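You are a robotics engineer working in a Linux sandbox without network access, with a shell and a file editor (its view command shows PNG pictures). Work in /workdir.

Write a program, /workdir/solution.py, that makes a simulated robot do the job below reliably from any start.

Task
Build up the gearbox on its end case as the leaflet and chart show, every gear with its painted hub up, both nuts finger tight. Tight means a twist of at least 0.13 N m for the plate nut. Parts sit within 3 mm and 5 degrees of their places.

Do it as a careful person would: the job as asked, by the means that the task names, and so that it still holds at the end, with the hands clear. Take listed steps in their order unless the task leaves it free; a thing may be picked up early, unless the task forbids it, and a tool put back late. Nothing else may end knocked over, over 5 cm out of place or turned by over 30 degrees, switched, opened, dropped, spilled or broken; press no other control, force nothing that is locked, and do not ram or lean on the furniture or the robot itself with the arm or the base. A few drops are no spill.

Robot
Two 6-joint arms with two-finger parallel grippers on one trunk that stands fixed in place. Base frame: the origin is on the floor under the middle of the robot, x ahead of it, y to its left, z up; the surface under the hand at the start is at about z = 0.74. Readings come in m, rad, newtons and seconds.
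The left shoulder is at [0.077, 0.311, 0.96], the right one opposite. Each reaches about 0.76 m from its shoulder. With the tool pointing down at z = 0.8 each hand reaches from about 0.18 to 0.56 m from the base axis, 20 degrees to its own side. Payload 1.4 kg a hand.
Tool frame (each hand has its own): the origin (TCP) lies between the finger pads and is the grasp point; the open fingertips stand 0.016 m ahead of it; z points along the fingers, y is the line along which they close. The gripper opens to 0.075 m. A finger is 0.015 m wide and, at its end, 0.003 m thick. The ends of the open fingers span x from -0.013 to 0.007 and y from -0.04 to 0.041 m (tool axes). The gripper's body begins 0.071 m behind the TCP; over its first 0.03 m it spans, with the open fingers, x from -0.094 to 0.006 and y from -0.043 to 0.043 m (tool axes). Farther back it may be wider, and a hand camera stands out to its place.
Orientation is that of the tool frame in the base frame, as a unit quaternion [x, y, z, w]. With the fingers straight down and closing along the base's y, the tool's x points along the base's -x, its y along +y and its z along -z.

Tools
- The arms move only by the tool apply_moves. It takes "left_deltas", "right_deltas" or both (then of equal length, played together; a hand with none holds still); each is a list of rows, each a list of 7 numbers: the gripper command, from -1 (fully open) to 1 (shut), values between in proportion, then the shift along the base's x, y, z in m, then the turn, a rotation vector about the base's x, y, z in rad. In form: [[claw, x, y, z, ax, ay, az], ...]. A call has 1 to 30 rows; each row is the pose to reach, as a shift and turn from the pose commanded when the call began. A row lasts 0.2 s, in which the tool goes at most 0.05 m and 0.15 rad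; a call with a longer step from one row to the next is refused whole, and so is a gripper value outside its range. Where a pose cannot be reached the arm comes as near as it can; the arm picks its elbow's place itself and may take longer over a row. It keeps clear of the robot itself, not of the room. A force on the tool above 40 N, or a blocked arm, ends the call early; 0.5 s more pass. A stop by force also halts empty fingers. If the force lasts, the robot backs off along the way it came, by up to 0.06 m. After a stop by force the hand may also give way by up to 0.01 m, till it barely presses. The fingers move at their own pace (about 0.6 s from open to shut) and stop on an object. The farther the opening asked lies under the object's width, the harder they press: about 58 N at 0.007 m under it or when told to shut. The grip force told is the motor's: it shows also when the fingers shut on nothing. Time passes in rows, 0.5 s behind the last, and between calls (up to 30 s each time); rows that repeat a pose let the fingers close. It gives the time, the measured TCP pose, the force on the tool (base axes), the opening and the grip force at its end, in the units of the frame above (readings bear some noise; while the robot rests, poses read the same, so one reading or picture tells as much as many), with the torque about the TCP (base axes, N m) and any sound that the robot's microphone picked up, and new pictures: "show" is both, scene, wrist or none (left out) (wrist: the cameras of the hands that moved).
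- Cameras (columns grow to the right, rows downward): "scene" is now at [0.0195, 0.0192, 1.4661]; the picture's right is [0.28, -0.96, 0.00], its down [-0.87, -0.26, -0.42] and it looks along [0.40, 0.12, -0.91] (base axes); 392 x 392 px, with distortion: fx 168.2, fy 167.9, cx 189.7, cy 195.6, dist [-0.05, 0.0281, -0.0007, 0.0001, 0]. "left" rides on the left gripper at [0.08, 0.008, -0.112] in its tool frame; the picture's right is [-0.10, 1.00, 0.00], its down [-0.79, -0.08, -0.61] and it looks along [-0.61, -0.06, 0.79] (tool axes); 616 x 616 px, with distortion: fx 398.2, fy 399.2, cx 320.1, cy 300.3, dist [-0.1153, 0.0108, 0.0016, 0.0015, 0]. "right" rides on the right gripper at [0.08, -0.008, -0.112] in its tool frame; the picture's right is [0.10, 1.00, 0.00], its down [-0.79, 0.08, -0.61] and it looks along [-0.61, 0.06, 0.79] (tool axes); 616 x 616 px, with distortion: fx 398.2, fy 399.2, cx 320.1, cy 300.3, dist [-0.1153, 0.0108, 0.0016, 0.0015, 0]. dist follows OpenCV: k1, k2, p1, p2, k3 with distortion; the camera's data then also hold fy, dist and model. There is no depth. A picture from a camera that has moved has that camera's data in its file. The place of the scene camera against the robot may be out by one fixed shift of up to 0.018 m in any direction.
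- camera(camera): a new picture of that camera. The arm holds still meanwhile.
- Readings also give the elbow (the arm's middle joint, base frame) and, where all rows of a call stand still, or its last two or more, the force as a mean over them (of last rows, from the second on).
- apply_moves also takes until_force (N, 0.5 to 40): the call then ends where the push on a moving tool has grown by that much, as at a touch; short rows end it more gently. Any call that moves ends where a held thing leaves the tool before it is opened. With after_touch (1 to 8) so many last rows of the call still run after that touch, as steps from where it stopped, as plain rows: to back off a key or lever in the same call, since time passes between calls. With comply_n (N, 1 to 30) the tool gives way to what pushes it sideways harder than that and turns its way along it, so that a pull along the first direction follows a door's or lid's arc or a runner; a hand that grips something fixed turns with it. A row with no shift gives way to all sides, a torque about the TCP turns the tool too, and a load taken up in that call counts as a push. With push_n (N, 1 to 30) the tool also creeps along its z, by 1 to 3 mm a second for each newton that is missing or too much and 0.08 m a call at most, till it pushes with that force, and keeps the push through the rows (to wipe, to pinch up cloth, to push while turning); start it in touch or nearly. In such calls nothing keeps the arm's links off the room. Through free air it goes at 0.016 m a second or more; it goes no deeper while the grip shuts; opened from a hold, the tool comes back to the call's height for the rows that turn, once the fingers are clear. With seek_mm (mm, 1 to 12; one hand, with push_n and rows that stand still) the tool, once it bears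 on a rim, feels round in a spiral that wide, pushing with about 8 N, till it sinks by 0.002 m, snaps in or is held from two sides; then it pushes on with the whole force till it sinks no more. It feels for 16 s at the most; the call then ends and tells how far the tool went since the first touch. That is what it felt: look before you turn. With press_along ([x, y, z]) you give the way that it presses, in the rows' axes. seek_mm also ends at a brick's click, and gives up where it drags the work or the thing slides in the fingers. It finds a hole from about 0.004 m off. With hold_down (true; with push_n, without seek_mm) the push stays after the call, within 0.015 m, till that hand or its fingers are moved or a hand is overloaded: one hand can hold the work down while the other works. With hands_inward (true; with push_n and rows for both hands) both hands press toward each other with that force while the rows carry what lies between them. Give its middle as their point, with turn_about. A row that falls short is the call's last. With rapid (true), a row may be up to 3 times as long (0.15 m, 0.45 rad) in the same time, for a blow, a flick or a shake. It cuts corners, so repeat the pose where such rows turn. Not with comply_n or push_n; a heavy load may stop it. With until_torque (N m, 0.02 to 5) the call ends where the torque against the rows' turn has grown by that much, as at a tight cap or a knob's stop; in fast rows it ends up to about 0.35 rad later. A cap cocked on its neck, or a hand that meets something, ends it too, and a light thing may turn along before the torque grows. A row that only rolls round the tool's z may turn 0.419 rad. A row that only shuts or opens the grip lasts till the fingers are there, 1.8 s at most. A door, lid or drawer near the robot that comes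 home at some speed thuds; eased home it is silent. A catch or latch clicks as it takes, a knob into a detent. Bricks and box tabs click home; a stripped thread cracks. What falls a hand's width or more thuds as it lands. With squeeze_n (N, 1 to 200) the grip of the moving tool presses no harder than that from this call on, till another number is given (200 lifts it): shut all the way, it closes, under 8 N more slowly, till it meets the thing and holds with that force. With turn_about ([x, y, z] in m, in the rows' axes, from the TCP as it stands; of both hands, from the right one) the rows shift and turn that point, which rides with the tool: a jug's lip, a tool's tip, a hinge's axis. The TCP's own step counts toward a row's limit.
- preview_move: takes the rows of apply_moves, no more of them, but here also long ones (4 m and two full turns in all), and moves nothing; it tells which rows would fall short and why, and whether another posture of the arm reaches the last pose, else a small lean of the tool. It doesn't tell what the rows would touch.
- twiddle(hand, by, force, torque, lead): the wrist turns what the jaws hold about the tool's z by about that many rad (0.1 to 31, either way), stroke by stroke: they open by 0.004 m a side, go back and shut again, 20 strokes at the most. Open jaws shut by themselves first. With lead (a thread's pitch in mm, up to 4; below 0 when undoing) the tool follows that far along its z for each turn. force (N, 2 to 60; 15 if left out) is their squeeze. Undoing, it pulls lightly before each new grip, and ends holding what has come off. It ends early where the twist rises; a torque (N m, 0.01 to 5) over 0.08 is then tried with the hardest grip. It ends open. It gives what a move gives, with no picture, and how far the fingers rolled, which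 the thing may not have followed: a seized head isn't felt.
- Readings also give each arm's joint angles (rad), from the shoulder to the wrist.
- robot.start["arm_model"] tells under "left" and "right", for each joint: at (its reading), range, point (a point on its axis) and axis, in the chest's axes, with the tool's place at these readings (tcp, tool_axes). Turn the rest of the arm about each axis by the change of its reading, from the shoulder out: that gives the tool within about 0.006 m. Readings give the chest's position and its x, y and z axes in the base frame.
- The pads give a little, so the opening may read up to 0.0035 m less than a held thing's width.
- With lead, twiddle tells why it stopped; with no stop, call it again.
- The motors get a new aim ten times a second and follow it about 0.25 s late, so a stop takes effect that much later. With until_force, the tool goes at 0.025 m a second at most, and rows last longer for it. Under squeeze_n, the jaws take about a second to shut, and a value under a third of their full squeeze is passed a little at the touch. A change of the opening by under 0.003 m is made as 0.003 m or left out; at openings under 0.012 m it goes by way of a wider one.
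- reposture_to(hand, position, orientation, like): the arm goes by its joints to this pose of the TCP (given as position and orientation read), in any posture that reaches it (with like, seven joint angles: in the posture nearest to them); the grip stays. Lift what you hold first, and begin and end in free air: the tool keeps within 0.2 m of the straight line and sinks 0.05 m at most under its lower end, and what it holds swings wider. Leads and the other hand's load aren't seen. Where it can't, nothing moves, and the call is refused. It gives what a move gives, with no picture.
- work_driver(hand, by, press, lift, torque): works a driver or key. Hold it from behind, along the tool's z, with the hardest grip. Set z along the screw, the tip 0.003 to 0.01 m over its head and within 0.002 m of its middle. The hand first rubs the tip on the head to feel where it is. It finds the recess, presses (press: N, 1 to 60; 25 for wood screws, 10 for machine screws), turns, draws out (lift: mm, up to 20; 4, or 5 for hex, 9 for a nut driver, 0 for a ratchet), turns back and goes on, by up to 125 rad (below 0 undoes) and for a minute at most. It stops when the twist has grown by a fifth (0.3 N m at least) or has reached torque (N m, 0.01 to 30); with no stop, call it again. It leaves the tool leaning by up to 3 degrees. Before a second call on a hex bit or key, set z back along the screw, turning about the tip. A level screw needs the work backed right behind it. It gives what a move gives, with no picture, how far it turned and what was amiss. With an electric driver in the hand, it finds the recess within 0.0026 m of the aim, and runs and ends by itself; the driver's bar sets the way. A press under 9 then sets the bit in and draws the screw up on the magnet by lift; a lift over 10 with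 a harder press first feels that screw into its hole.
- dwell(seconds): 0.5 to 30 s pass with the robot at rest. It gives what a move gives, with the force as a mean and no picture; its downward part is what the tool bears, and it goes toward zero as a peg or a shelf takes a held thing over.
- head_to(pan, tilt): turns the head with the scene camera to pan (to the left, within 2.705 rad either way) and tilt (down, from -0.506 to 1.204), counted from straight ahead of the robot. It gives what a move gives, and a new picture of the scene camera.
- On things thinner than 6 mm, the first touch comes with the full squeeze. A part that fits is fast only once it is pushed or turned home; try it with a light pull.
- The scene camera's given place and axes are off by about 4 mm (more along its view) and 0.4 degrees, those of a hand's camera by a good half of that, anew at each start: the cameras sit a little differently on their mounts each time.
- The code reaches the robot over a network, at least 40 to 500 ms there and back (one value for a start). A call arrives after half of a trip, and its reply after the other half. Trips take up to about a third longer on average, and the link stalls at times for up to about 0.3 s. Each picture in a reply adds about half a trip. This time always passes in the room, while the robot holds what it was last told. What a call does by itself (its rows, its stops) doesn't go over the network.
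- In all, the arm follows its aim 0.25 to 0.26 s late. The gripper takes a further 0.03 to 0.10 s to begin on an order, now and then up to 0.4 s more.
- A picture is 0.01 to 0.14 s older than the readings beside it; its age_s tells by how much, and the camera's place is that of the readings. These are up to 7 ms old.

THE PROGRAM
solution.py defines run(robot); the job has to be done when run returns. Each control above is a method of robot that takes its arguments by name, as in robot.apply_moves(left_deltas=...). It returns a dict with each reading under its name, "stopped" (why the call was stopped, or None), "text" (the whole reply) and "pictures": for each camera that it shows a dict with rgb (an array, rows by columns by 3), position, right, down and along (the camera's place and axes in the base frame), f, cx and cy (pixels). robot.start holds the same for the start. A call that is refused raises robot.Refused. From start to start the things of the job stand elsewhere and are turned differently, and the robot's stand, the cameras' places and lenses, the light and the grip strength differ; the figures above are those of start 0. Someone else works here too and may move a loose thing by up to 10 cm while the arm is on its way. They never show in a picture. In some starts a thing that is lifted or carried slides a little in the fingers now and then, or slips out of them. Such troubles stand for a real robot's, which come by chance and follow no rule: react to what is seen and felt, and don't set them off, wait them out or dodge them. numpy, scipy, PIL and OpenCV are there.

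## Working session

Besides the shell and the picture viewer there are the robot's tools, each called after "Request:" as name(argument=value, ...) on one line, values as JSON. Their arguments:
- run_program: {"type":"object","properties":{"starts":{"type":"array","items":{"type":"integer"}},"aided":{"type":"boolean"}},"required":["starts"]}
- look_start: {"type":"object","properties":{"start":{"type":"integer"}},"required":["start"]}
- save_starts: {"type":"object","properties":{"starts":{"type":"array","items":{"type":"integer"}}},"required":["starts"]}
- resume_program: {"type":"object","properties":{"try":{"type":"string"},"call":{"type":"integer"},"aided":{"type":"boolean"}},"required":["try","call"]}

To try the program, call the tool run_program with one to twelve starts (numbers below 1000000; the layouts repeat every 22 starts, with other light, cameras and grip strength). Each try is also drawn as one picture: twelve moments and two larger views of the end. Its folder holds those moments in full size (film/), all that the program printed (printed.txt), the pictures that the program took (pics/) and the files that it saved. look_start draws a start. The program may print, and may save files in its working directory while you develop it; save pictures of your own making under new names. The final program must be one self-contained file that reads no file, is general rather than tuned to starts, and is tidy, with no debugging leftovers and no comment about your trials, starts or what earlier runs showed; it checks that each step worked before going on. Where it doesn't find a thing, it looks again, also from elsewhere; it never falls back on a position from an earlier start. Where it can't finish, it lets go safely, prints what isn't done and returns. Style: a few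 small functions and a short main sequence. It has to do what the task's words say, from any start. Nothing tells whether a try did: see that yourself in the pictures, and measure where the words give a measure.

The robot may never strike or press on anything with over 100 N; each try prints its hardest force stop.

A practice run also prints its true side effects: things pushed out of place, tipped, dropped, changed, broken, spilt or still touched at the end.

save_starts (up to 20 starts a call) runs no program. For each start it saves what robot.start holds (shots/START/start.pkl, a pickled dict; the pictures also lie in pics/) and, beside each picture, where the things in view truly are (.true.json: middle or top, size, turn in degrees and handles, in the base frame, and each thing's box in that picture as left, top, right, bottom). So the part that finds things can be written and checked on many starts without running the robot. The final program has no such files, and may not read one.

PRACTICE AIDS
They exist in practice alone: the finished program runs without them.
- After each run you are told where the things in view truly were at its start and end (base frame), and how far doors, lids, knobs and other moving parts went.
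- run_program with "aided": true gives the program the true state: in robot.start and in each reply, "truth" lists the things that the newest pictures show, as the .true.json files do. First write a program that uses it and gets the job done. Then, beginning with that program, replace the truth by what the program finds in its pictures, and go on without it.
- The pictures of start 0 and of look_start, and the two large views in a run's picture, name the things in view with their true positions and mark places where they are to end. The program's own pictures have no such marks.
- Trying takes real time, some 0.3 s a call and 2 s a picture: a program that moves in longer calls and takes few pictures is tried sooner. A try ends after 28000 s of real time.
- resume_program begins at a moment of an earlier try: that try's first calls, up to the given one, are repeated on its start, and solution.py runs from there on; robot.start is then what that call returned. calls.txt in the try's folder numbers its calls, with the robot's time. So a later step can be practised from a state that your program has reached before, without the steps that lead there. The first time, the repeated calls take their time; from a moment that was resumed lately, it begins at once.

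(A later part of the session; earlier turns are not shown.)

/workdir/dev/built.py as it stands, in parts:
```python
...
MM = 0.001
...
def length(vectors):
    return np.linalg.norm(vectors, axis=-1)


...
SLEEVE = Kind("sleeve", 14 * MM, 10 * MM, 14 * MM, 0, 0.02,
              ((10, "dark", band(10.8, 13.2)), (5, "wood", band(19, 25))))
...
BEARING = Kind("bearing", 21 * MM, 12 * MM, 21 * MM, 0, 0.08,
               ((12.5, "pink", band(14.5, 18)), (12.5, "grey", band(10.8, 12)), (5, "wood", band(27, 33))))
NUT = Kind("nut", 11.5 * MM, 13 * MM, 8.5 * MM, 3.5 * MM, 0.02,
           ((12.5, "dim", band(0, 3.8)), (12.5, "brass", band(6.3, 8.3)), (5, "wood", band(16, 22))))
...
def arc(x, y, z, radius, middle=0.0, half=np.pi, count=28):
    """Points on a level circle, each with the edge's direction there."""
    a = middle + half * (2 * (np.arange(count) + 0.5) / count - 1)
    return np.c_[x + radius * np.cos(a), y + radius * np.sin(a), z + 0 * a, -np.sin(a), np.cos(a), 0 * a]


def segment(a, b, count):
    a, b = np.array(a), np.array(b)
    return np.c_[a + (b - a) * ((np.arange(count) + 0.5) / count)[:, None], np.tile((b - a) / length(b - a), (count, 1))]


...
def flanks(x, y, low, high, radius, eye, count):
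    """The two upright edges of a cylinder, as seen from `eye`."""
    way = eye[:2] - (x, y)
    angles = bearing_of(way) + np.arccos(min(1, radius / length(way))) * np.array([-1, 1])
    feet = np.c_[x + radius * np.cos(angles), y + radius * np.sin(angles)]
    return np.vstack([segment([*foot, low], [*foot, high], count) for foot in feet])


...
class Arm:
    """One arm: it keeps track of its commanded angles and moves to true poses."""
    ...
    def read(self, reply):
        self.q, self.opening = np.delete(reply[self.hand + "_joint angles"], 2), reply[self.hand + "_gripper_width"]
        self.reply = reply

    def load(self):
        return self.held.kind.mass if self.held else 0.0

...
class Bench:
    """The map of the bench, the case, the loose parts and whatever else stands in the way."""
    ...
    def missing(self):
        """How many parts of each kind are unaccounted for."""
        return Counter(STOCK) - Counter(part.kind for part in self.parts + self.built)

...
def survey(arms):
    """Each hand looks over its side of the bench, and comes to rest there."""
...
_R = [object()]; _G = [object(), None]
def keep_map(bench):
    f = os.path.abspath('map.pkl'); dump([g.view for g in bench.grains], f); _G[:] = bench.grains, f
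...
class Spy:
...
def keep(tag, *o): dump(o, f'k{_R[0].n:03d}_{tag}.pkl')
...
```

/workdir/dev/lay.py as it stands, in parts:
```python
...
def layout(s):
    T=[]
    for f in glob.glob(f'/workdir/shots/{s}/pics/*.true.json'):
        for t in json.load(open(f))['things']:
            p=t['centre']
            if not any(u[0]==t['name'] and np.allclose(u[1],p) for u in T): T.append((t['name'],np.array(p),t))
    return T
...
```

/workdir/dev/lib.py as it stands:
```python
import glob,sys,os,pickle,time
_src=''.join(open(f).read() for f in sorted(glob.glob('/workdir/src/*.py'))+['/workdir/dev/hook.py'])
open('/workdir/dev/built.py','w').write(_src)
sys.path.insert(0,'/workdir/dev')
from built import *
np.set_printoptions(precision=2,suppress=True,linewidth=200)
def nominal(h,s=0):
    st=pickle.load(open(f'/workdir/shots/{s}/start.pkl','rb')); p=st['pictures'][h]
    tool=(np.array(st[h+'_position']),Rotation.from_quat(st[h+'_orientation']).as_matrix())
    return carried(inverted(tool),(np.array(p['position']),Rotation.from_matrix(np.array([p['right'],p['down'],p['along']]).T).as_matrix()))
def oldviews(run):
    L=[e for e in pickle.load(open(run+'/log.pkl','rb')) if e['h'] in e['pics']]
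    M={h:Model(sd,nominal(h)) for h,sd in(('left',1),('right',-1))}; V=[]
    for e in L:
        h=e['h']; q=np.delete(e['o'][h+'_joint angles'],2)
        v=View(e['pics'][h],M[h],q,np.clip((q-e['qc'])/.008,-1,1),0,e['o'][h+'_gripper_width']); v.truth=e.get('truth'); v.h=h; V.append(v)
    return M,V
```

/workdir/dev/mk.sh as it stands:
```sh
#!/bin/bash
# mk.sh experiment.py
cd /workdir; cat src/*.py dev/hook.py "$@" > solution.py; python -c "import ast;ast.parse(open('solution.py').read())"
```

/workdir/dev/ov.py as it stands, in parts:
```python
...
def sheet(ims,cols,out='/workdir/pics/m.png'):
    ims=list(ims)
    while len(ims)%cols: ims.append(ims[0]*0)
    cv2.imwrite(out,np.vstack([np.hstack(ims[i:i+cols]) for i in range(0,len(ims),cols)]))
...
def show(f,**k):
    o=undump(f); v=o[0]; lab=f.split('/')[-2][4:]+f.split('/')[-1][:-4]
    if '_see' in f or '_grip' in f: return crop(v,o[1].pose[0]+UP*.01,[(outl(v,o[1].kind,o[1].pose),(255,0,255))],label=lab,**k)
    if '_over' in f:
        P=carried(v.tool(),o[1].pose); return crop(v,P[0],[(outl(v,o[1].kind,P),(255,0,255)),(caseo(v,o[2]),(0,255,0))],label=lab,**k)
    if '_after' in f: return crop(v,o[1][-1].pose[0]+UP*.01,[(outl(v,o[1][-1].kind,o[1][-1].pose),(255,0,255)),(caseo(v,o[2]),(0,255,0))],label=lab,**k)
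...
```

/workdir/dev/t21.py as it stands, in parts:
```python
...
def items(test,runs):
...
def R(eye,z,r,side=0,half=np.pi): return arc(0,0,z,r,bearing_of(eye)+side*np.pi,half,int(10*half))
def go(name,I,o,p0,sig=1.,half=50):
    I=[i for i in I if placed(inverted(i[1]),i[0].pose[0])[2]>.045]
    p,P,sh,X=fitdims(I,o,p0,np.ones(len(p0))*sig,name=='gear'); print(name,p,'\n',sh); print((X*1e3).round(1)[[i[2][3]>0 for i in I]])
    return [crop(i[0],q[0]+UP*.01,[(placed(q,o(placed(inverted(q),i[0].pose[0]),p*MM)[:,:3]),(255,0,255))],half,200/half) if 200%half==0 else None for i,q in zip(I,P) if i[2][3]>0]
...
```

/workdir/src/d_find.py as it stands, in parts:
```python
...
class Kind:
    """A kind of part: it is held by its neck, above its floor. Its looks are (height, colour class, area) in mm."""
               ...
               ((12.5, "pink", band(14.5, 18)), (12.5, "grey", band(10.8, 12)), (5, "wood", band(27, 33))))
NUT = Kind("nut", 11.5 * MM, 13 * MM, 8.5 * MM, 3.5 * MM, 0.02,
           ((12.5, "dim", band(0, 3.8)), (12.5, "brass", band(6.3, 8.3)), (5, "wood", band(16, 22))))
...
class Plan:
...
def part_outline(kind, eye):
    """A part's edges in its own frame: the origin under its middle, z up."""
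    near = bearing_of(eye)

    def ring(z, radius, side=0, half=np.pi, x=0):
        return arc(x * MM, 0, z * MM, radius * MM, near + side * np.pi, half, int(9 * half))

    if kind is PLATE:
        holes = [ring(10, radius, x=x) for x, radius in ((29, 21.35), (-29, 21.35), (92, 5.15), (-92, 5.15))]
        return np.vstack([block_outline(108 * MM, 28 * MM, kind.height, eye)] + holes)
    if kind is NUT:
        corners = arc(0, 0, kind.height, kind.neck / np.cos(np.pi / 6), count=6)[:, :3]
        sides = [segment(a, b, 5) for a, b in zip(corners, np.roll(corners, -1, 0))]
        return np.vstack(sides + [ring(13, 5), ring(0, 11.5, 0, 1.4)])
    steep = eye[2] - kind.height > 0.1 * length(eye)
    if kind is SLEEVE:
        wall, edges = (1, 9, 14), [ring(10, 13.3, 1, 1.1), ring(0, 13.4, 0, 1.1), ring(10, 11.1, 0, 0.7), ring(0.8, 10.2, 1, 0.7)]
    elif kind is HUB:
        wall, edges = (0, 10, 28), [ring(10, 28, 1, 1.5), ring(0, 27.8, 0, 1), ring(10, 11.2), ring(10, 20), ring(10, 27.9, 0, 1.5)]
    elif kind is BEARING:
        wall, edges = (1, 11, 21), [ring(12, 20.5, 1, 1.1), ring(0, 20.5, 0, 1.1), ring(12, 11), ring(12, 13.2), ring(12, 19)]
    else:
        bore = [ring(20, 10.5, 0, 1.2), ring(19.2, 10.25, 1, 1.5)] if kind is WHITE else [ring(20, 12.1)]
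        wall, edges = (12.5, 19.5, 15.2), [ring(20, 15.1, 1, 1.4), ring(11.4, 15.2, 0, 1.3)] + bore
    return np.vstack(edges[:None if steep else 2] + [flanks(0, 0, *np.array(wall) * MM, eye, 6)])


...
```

View /workdir/pics/m.png

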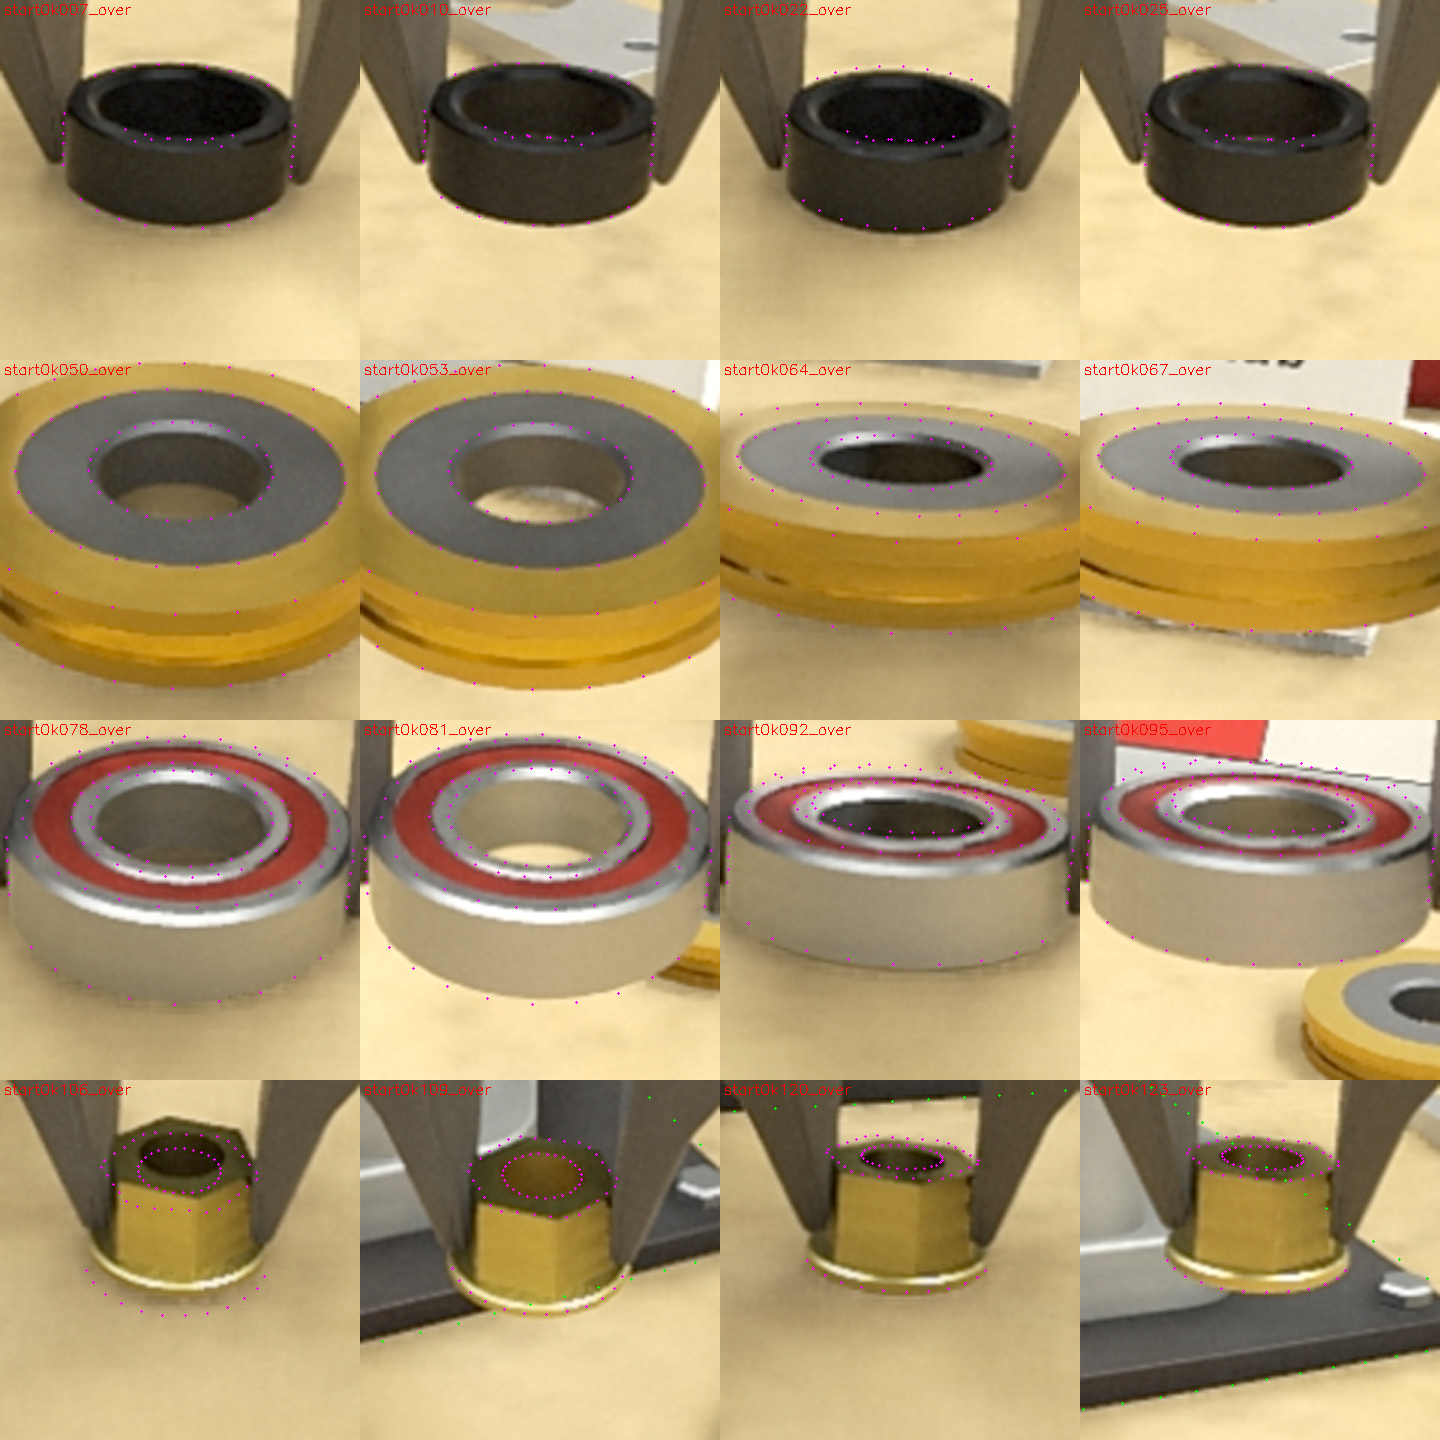

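```bash
cd /workdir; cat > /tmp/z.py <<'EOF'
import sys; sys.path.insert(0,'/workdir/dev')
from t21 import *
runs=['018_*']
o=lambda e,p:np.vstack([R(e,.012,p[0],1,1.1),R(e,p[1],p[2],0,1.2),flanks(0,0,.001,.011,p[2],e,5),R(e,p[3],p[4]),R(e,p[3],p[5]),R(e,p[6],p[7],1,1.2)])
ims=go('bearing',items(lambda k:k is BEARING,runs),o,[20.3,.5,21,11.7,13.9,18.3,11.,10.25],[1,1,.1,1,1,1,1,1])
def o(e,p):
    c=arc(0,0,p[0],p[1]/np.cos(np.pi/6),count=6)[:,:3]
    return np.vstack([segment(a,b,5) for a,b in zip(c,np.roll(c,-1,0))]+[R(e,p[0],p[2]),R(e,p[3],p[4],0,1.3)])
I=items(lambda k:k is NUT,runs); print(len(I))
ims+=go('nut',[I[k] for k in (2,3,4,5)],o,[13,8.5,5,0,11.5],[1,1,1,.3,1],half=40)
o=lambda e,p:np.vstack([R(e,.01,p[0],1,1.),R(e,p[2],p[3],0,1.),flanks(0,0,.001,.009,p[3],e,5),R(e,.01,p[1],0,.6)])
ims+=go('sleeve',[i for i in items(lambda k:k is SLEEVE,runs)][:6],o,[13.3,11,.5,14],[1,1,1,.1])[:1]
for f in sorted(glob.glob('runs/018_start0/k*_see.pkl'))[-2:]: ims.append(show(f,half=40,sc=5))
sheet(ims,4)
EOF
python /tmp/z.py 2>/dev/null
```

```text
bearing [17.96  0.66 20.95 12.05 13.23 17.87 10.99 10.15] 
 [0.89 0.92 0.96 0.89 0.88 0.64]
[[  0.4   0.2  -0.4   1.5   4.6   0. ]
 [  0.6  -0.1  -0.2  -3.6  15.    0.1]
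 [ -0.1   0.1  -0.9  -1.6   4.8   0. ]
 [ -0.8  -0.7   0.2  -3.  -25.1  -0.2]]
6
nut [13.18  8.42  5.14 -0.1  10.7 ] 
 [0.71 0.57 0.86 0.85]
[[ 0.1  0.1 -0.2  4.4  0.5 -1.2]
 [-0.1 -0.4 -0.6 -4.6  5.1 -1.2]
 [-0.4 -0.6 -0.  -2.   4.4 -2.2]]
sleeve [13.02 11.62  0.04 13.81] 
 [1.   0.89 0.86 1.   0.86 0.91]
[[ 0.7  0.8 -0.1 -2.8  3.9  0. ]
 [ 1.2  0.7 -0.4  3.3 -3.6  0. ]
 [-0.4  0.  -0.4 -2.3  6.4  0. ]
 [ 0.4  0.6 -0.1  2.8 -0.2  0. ]]
```

View /workdir/pics/m.png

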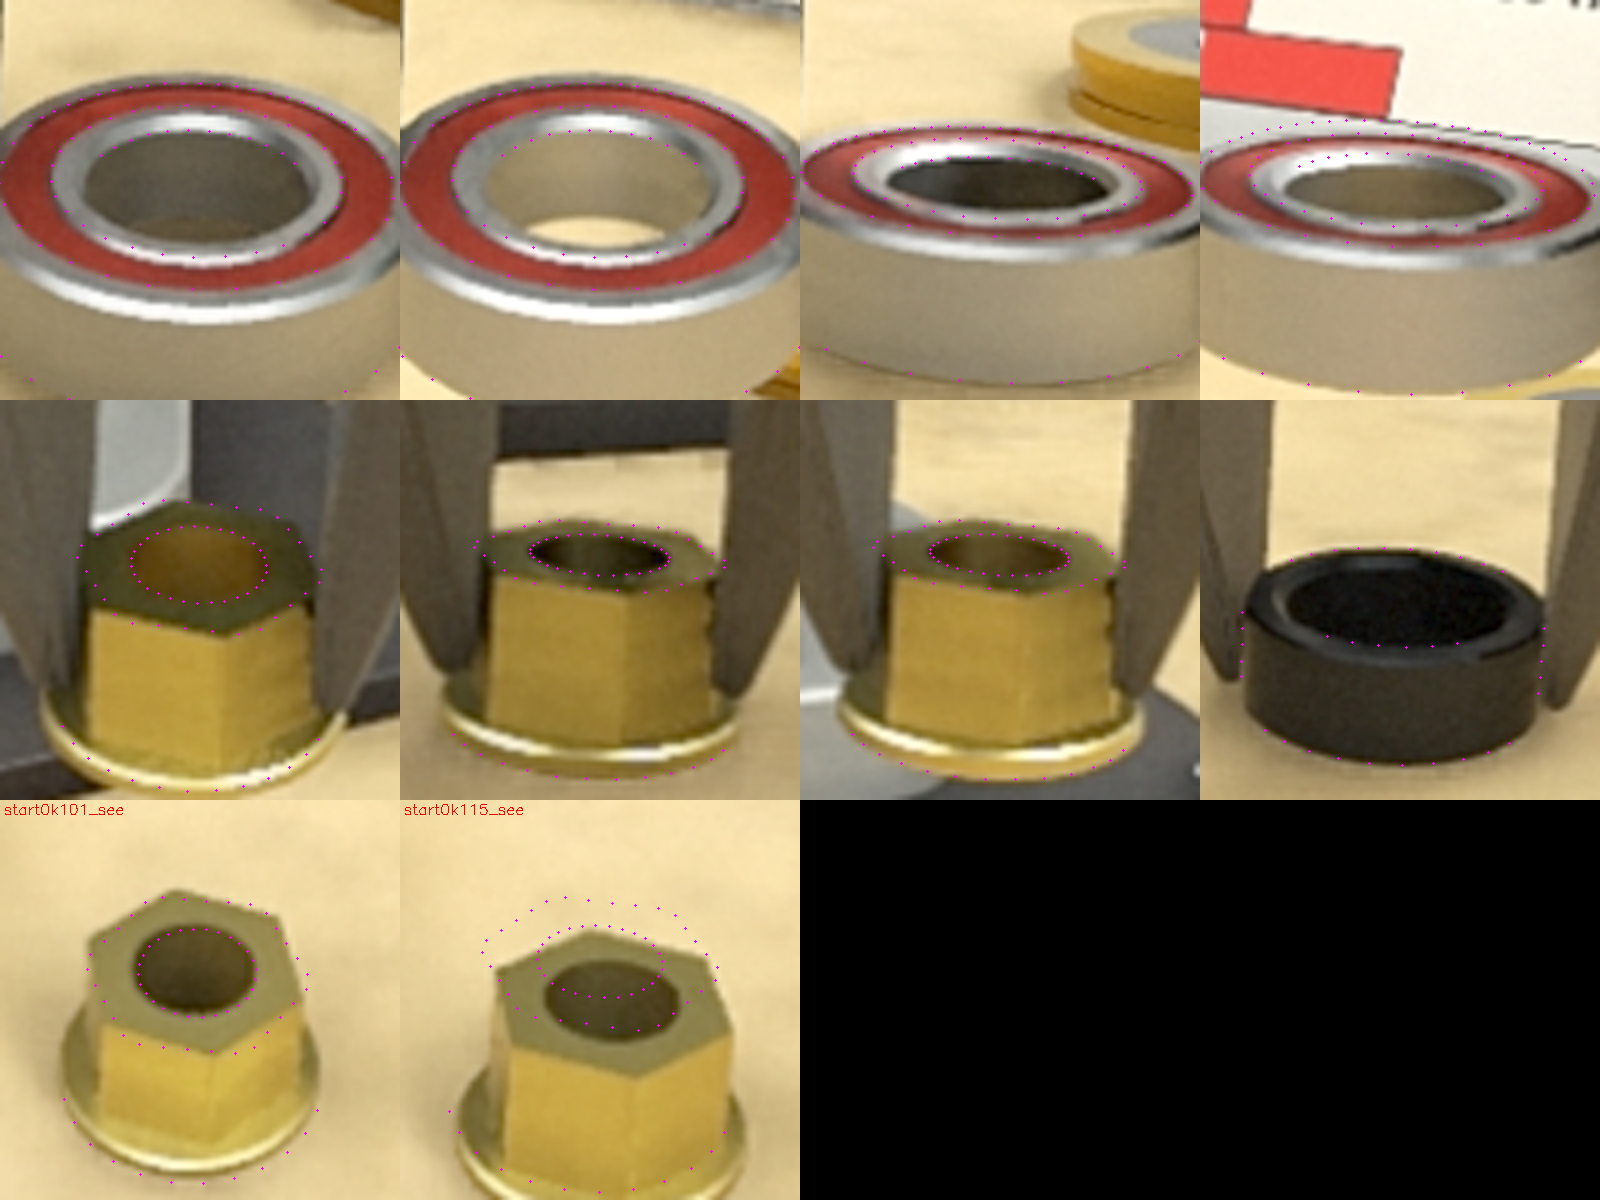

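```bash
cd /workdir; cat dev/t17.py; cat dev/lay.py; ls shots | tr '\n' ' '; ls shots/0 shots/0/pics
```

```text
import sys; sys.path.insert(0,'/workdir/dev')
from lib import *
for r in sys.argv[1:]:
    arms,bench=undump(glob.glob(r+'/k018_state.pkl')[0]); bench.built=[]
    for a in arms:
        a.bias=np.zeros(6)
        if isinstance(a.model.leftovers,list): a.model.leftovers=np.array([np.r_[x] for x in a.model.leftovers[::-1]])
    t=time.time()
    for kind,post in ORDER:
        T=grips(arms,kind,post_site(bench,kind,post))
        ways=[(take.cost+put.cost,part,take,put) for part in bench.parts if part.kind is kind for put in T if put.cost<np.inf for take in [best_grip(put.arm,kind,loose_site(bench,part),put.lean)]]
        b=min(T,key=lambda g:g.cost)
        if not ways: print(kind.name,'NO TARGET'); part=[p for p in bench.parts if p.kind is kind][0]
        else:
            c,part,take,put=min(ways,key=lambda w:w[0])
            print('%-12s'%kind.name,take.arm.hand[0],'%.1f'%c,np.degrees([take.lean,take.yaw,put.yaw]).round(),put.fall*1e3,'| best put',b.arm.hand[0],'%.1f'%b.cost,np.degrees([b.lean,b.yaw]).round(),b.fall*1e3, '' if c<np.inf else 'src %.1f'%min(g.cost for g in grips(arms,kind,loose_site(bench,part))))
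        bench.parts.remove(part); bench.built.append(Part(kind,(bench.at(post,bench.seat(post)),bench.case[1])))
    print(r,time.time()-t)
import json,glob,numpy as np,pickle
def layout(s):
    T=[]
    for f in glob.glob(f'/workdir/shots/{s}/pics/*.true.json'):
        for t in json.load(open(f))['things']:
            p=t['centre']
            if not any(u[0]==t['name'] and np.allclose(u[1],p) for u in T): T.append((t['name'],np.array(p),t))
    return T
if __name__=='__main__':
  for s in range(20):
    T=layout(s)
    r=sorted([(min(np.hypot(p[0]-.06,p[1]-.3),np.hypot(p[0]-.06,p[1]+.3)).round(3),n[:9]) for n,p,t in T])
    gap=min(np.linalg.norm(a[1][:2]-b[1][:2])-a[2]['size'][0]/2-b[2]['size'][0]/2 for i,a in enumerate(T) for b in T[:i] if 'plate' not in a[0]+b[0])
    print(s,len(T),'gap',round(gap*1e3),'min',float(r[0][0]),[(float(a),b) for a,b in r[-4:]])
0 1 10 11 12 13 14 15 16 17 18 19 2 3 4 5 6 7 8 9 shots/0:
pics
start.pkl

shots/0/pics:
000_left.json
000_left.png
000_left.true.json
000_right.json
000_right.png
000_right.true.json
000_scene.json
000_scene.png
000_scene.true.json
```

```bash
cd /workdir; python - <<'EOF'
p='src/d_find.py'; s=open(p).read()
s=s.replace("return np.vstack(sides + [ring(13, 5), ring(0, 11.5, 0, 1.4)])","return np.vstack(sides + [ring(13.1, 5.15), ring(0, 10.7, 0, 1.4)])")
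s=s.replace("wall, edges = (1, 9, 14), [ring(10, 13.3, 1, 1.1), ring(0, 13.4, 0, 1.1), ring(10, 11.1, 0, 0.7), ring(0.8, 10.2, 1, 0.7)]",
 "wall, edges = (1, 9, 13.9), [ring(10, 13.1, 1, 1.2), ring(0.1, 13.8, 0, 1.3), ring(10, 11.2, 0, 0.7)]\n        edges += [ring(0.8, 10.2, 1, 0.7)] if eye[2] > 0.55 * length(eye) else []")
s=s.replace("[ring(12, 20.5, 1, 1.1), ring(0, 20.5, 0, 1.1), ring(12, 11), ring(12, 13.2), ring(12, 19)]","[ring(12, 20, 1, 1.1), ring(0.65, 21, 0, 1.2), ring(12, 13.25), ring(12, 17.9), ring(11, 10.2, 1, 1.2)]")
s=s.replace('NUT = Kind("nut", 11.5 * MM, 13 * MM, 8.5 * MM, 3.5 * MM, 0.02,','NUT = Kind("nut", 11 * MM, 13 * MM, 8.5 * MM, 4.5 * MM, 0.02,')
open(p,'w').write(s)
EOF
python - <<'EOF'
import sys; sys.path.insert(0,'/workdir/dev')
from lay import *
for s in range(20):
    T=layout(s); st=pickle.load(open(f'/workdir/shots/{s}/start.pkl','rb'))
    r=sorted([(min(np.hypot(p[0]-.06,p[1]-.3),np.hypot(p[0]-.06,p[1]+.3)).round(3),n[:7],p[:2].tolist()) for n,p,t in T])
    print(s,len(T),[(float(a),b,c) for a,b,c in r[-2:]],[(p[:2].tolist(),t['yaw']) for n,p,t in T if 'bearing plate' in n],[p[:2].tolist() for n,p,t in T if 'nut' in n])
EOF
```

```text
0 16 [(0.566, 'eightee', [0.593, 0.49]), (0.583, 'forty t', [0.469, 0.716])] [] []
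1 16 [(0.618, 'forty t', [0.624, 0.552]), (0.663, 'spacer ', [0.714, -0.192])] [([0.537, -0.067], 10.0)] []
2 16 [(0.612, 'eightee', [0.667, 0.381]), (0.634, 'thirty-', [0.687, 0.209])] [] []
3 16 [(0.617, 'eightee', [0.677, 0.279]), (0.648, 'thirty-', [0.692, 0.157])] [] []
4 16 [(0.623, 'forty t', [0.593, 0.623]), (0.634, 'spacer ', [0.645, 0.056])] [] []
5 16 [(0.645, 'spacer ', [0.705, -0.311]), (0.657, 'spacer ', [0.709, -0.2])] [] []
6 16 [(0.53, 'spacer ', [0.55, 0.098]), (0.578, 'spacer ', [0.612, -0.127])] [] []
7 16 [(0.652, 'forty t', [0.633, 0.612]), (0.683, 'synchro', [0.711, 0.093])] [] []
8 16 [(0.635, 'thirty-', [0.653, -0.072]), (0.661, 'spacer ', [0.717, -0.224])] [] []
9 16 [(0.6, 'forty t', [0.62, 0.515]), (0.64, 'eightee', [0.688, 0.424])] [] []
10 16 [(0.565, 'eightee', [0.607, 0.442]), (0.577, 'forty t', [0.559, 0.589])] [] []
11 16 [(0.658, 'spacer ', [0.717, -0.272]), (0.664, 'spacer ', [0.718, -0.21])] [] []
12 16 [(0.606, 'forty t', [0.6, 0.575]), (0.633, 'eightee', [0.677, 0.44])] [] []
13 16 [(0.59, 'synchro', [0.628, 0.141]), (0.705, 'forty t', [0.666, 0.66])] [] []
14 16 [(0.625, 'thirty-', [0.664, 0.141]), (0.654, 'eightee', [0.714, 0.285])] [] []
15 16 [(0.577, 'forty t', [0.526, 0.64]), (0.611, 'spacer ', [0.618, -0.051])] [] []
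16 16 [(0.595, 'synchro', [0.616, 0.088]), (0.622, 'forty t', [0.54, 0.696])] [] []
17 16 [(0.63, 'spacer ', [0.671, -0.147]), (0.632, 'forty t', [0.567, 0.678])] [] []
18 16 [(0.642, 'sealed ', [0.654, -0.057]), (0.672, 'spacer ', [0.687, 0.058])] [] []
19 16 [(0.539, 'synchro', [0.584, -0.175]), (0.547, 'synchro', [0.566, 0.092])] [] []
```

```bash
cd /workdir; cat > dev/e12.py <<'EOF'
def run(robot):
    robot=_R[0]=Spy(robot)
    arms=[Arm(robot,h) for h in('left','right')]
    bench=Bench(survey(arms)); keep_map(bench)
    keep('state',arms,bench)
    if bench.missing(): print('missing',[(k.name,n) for k,n in bench.missing().items()])
EOF
dev/mk.sh dev/e12.py
```

```text
(no output)
```

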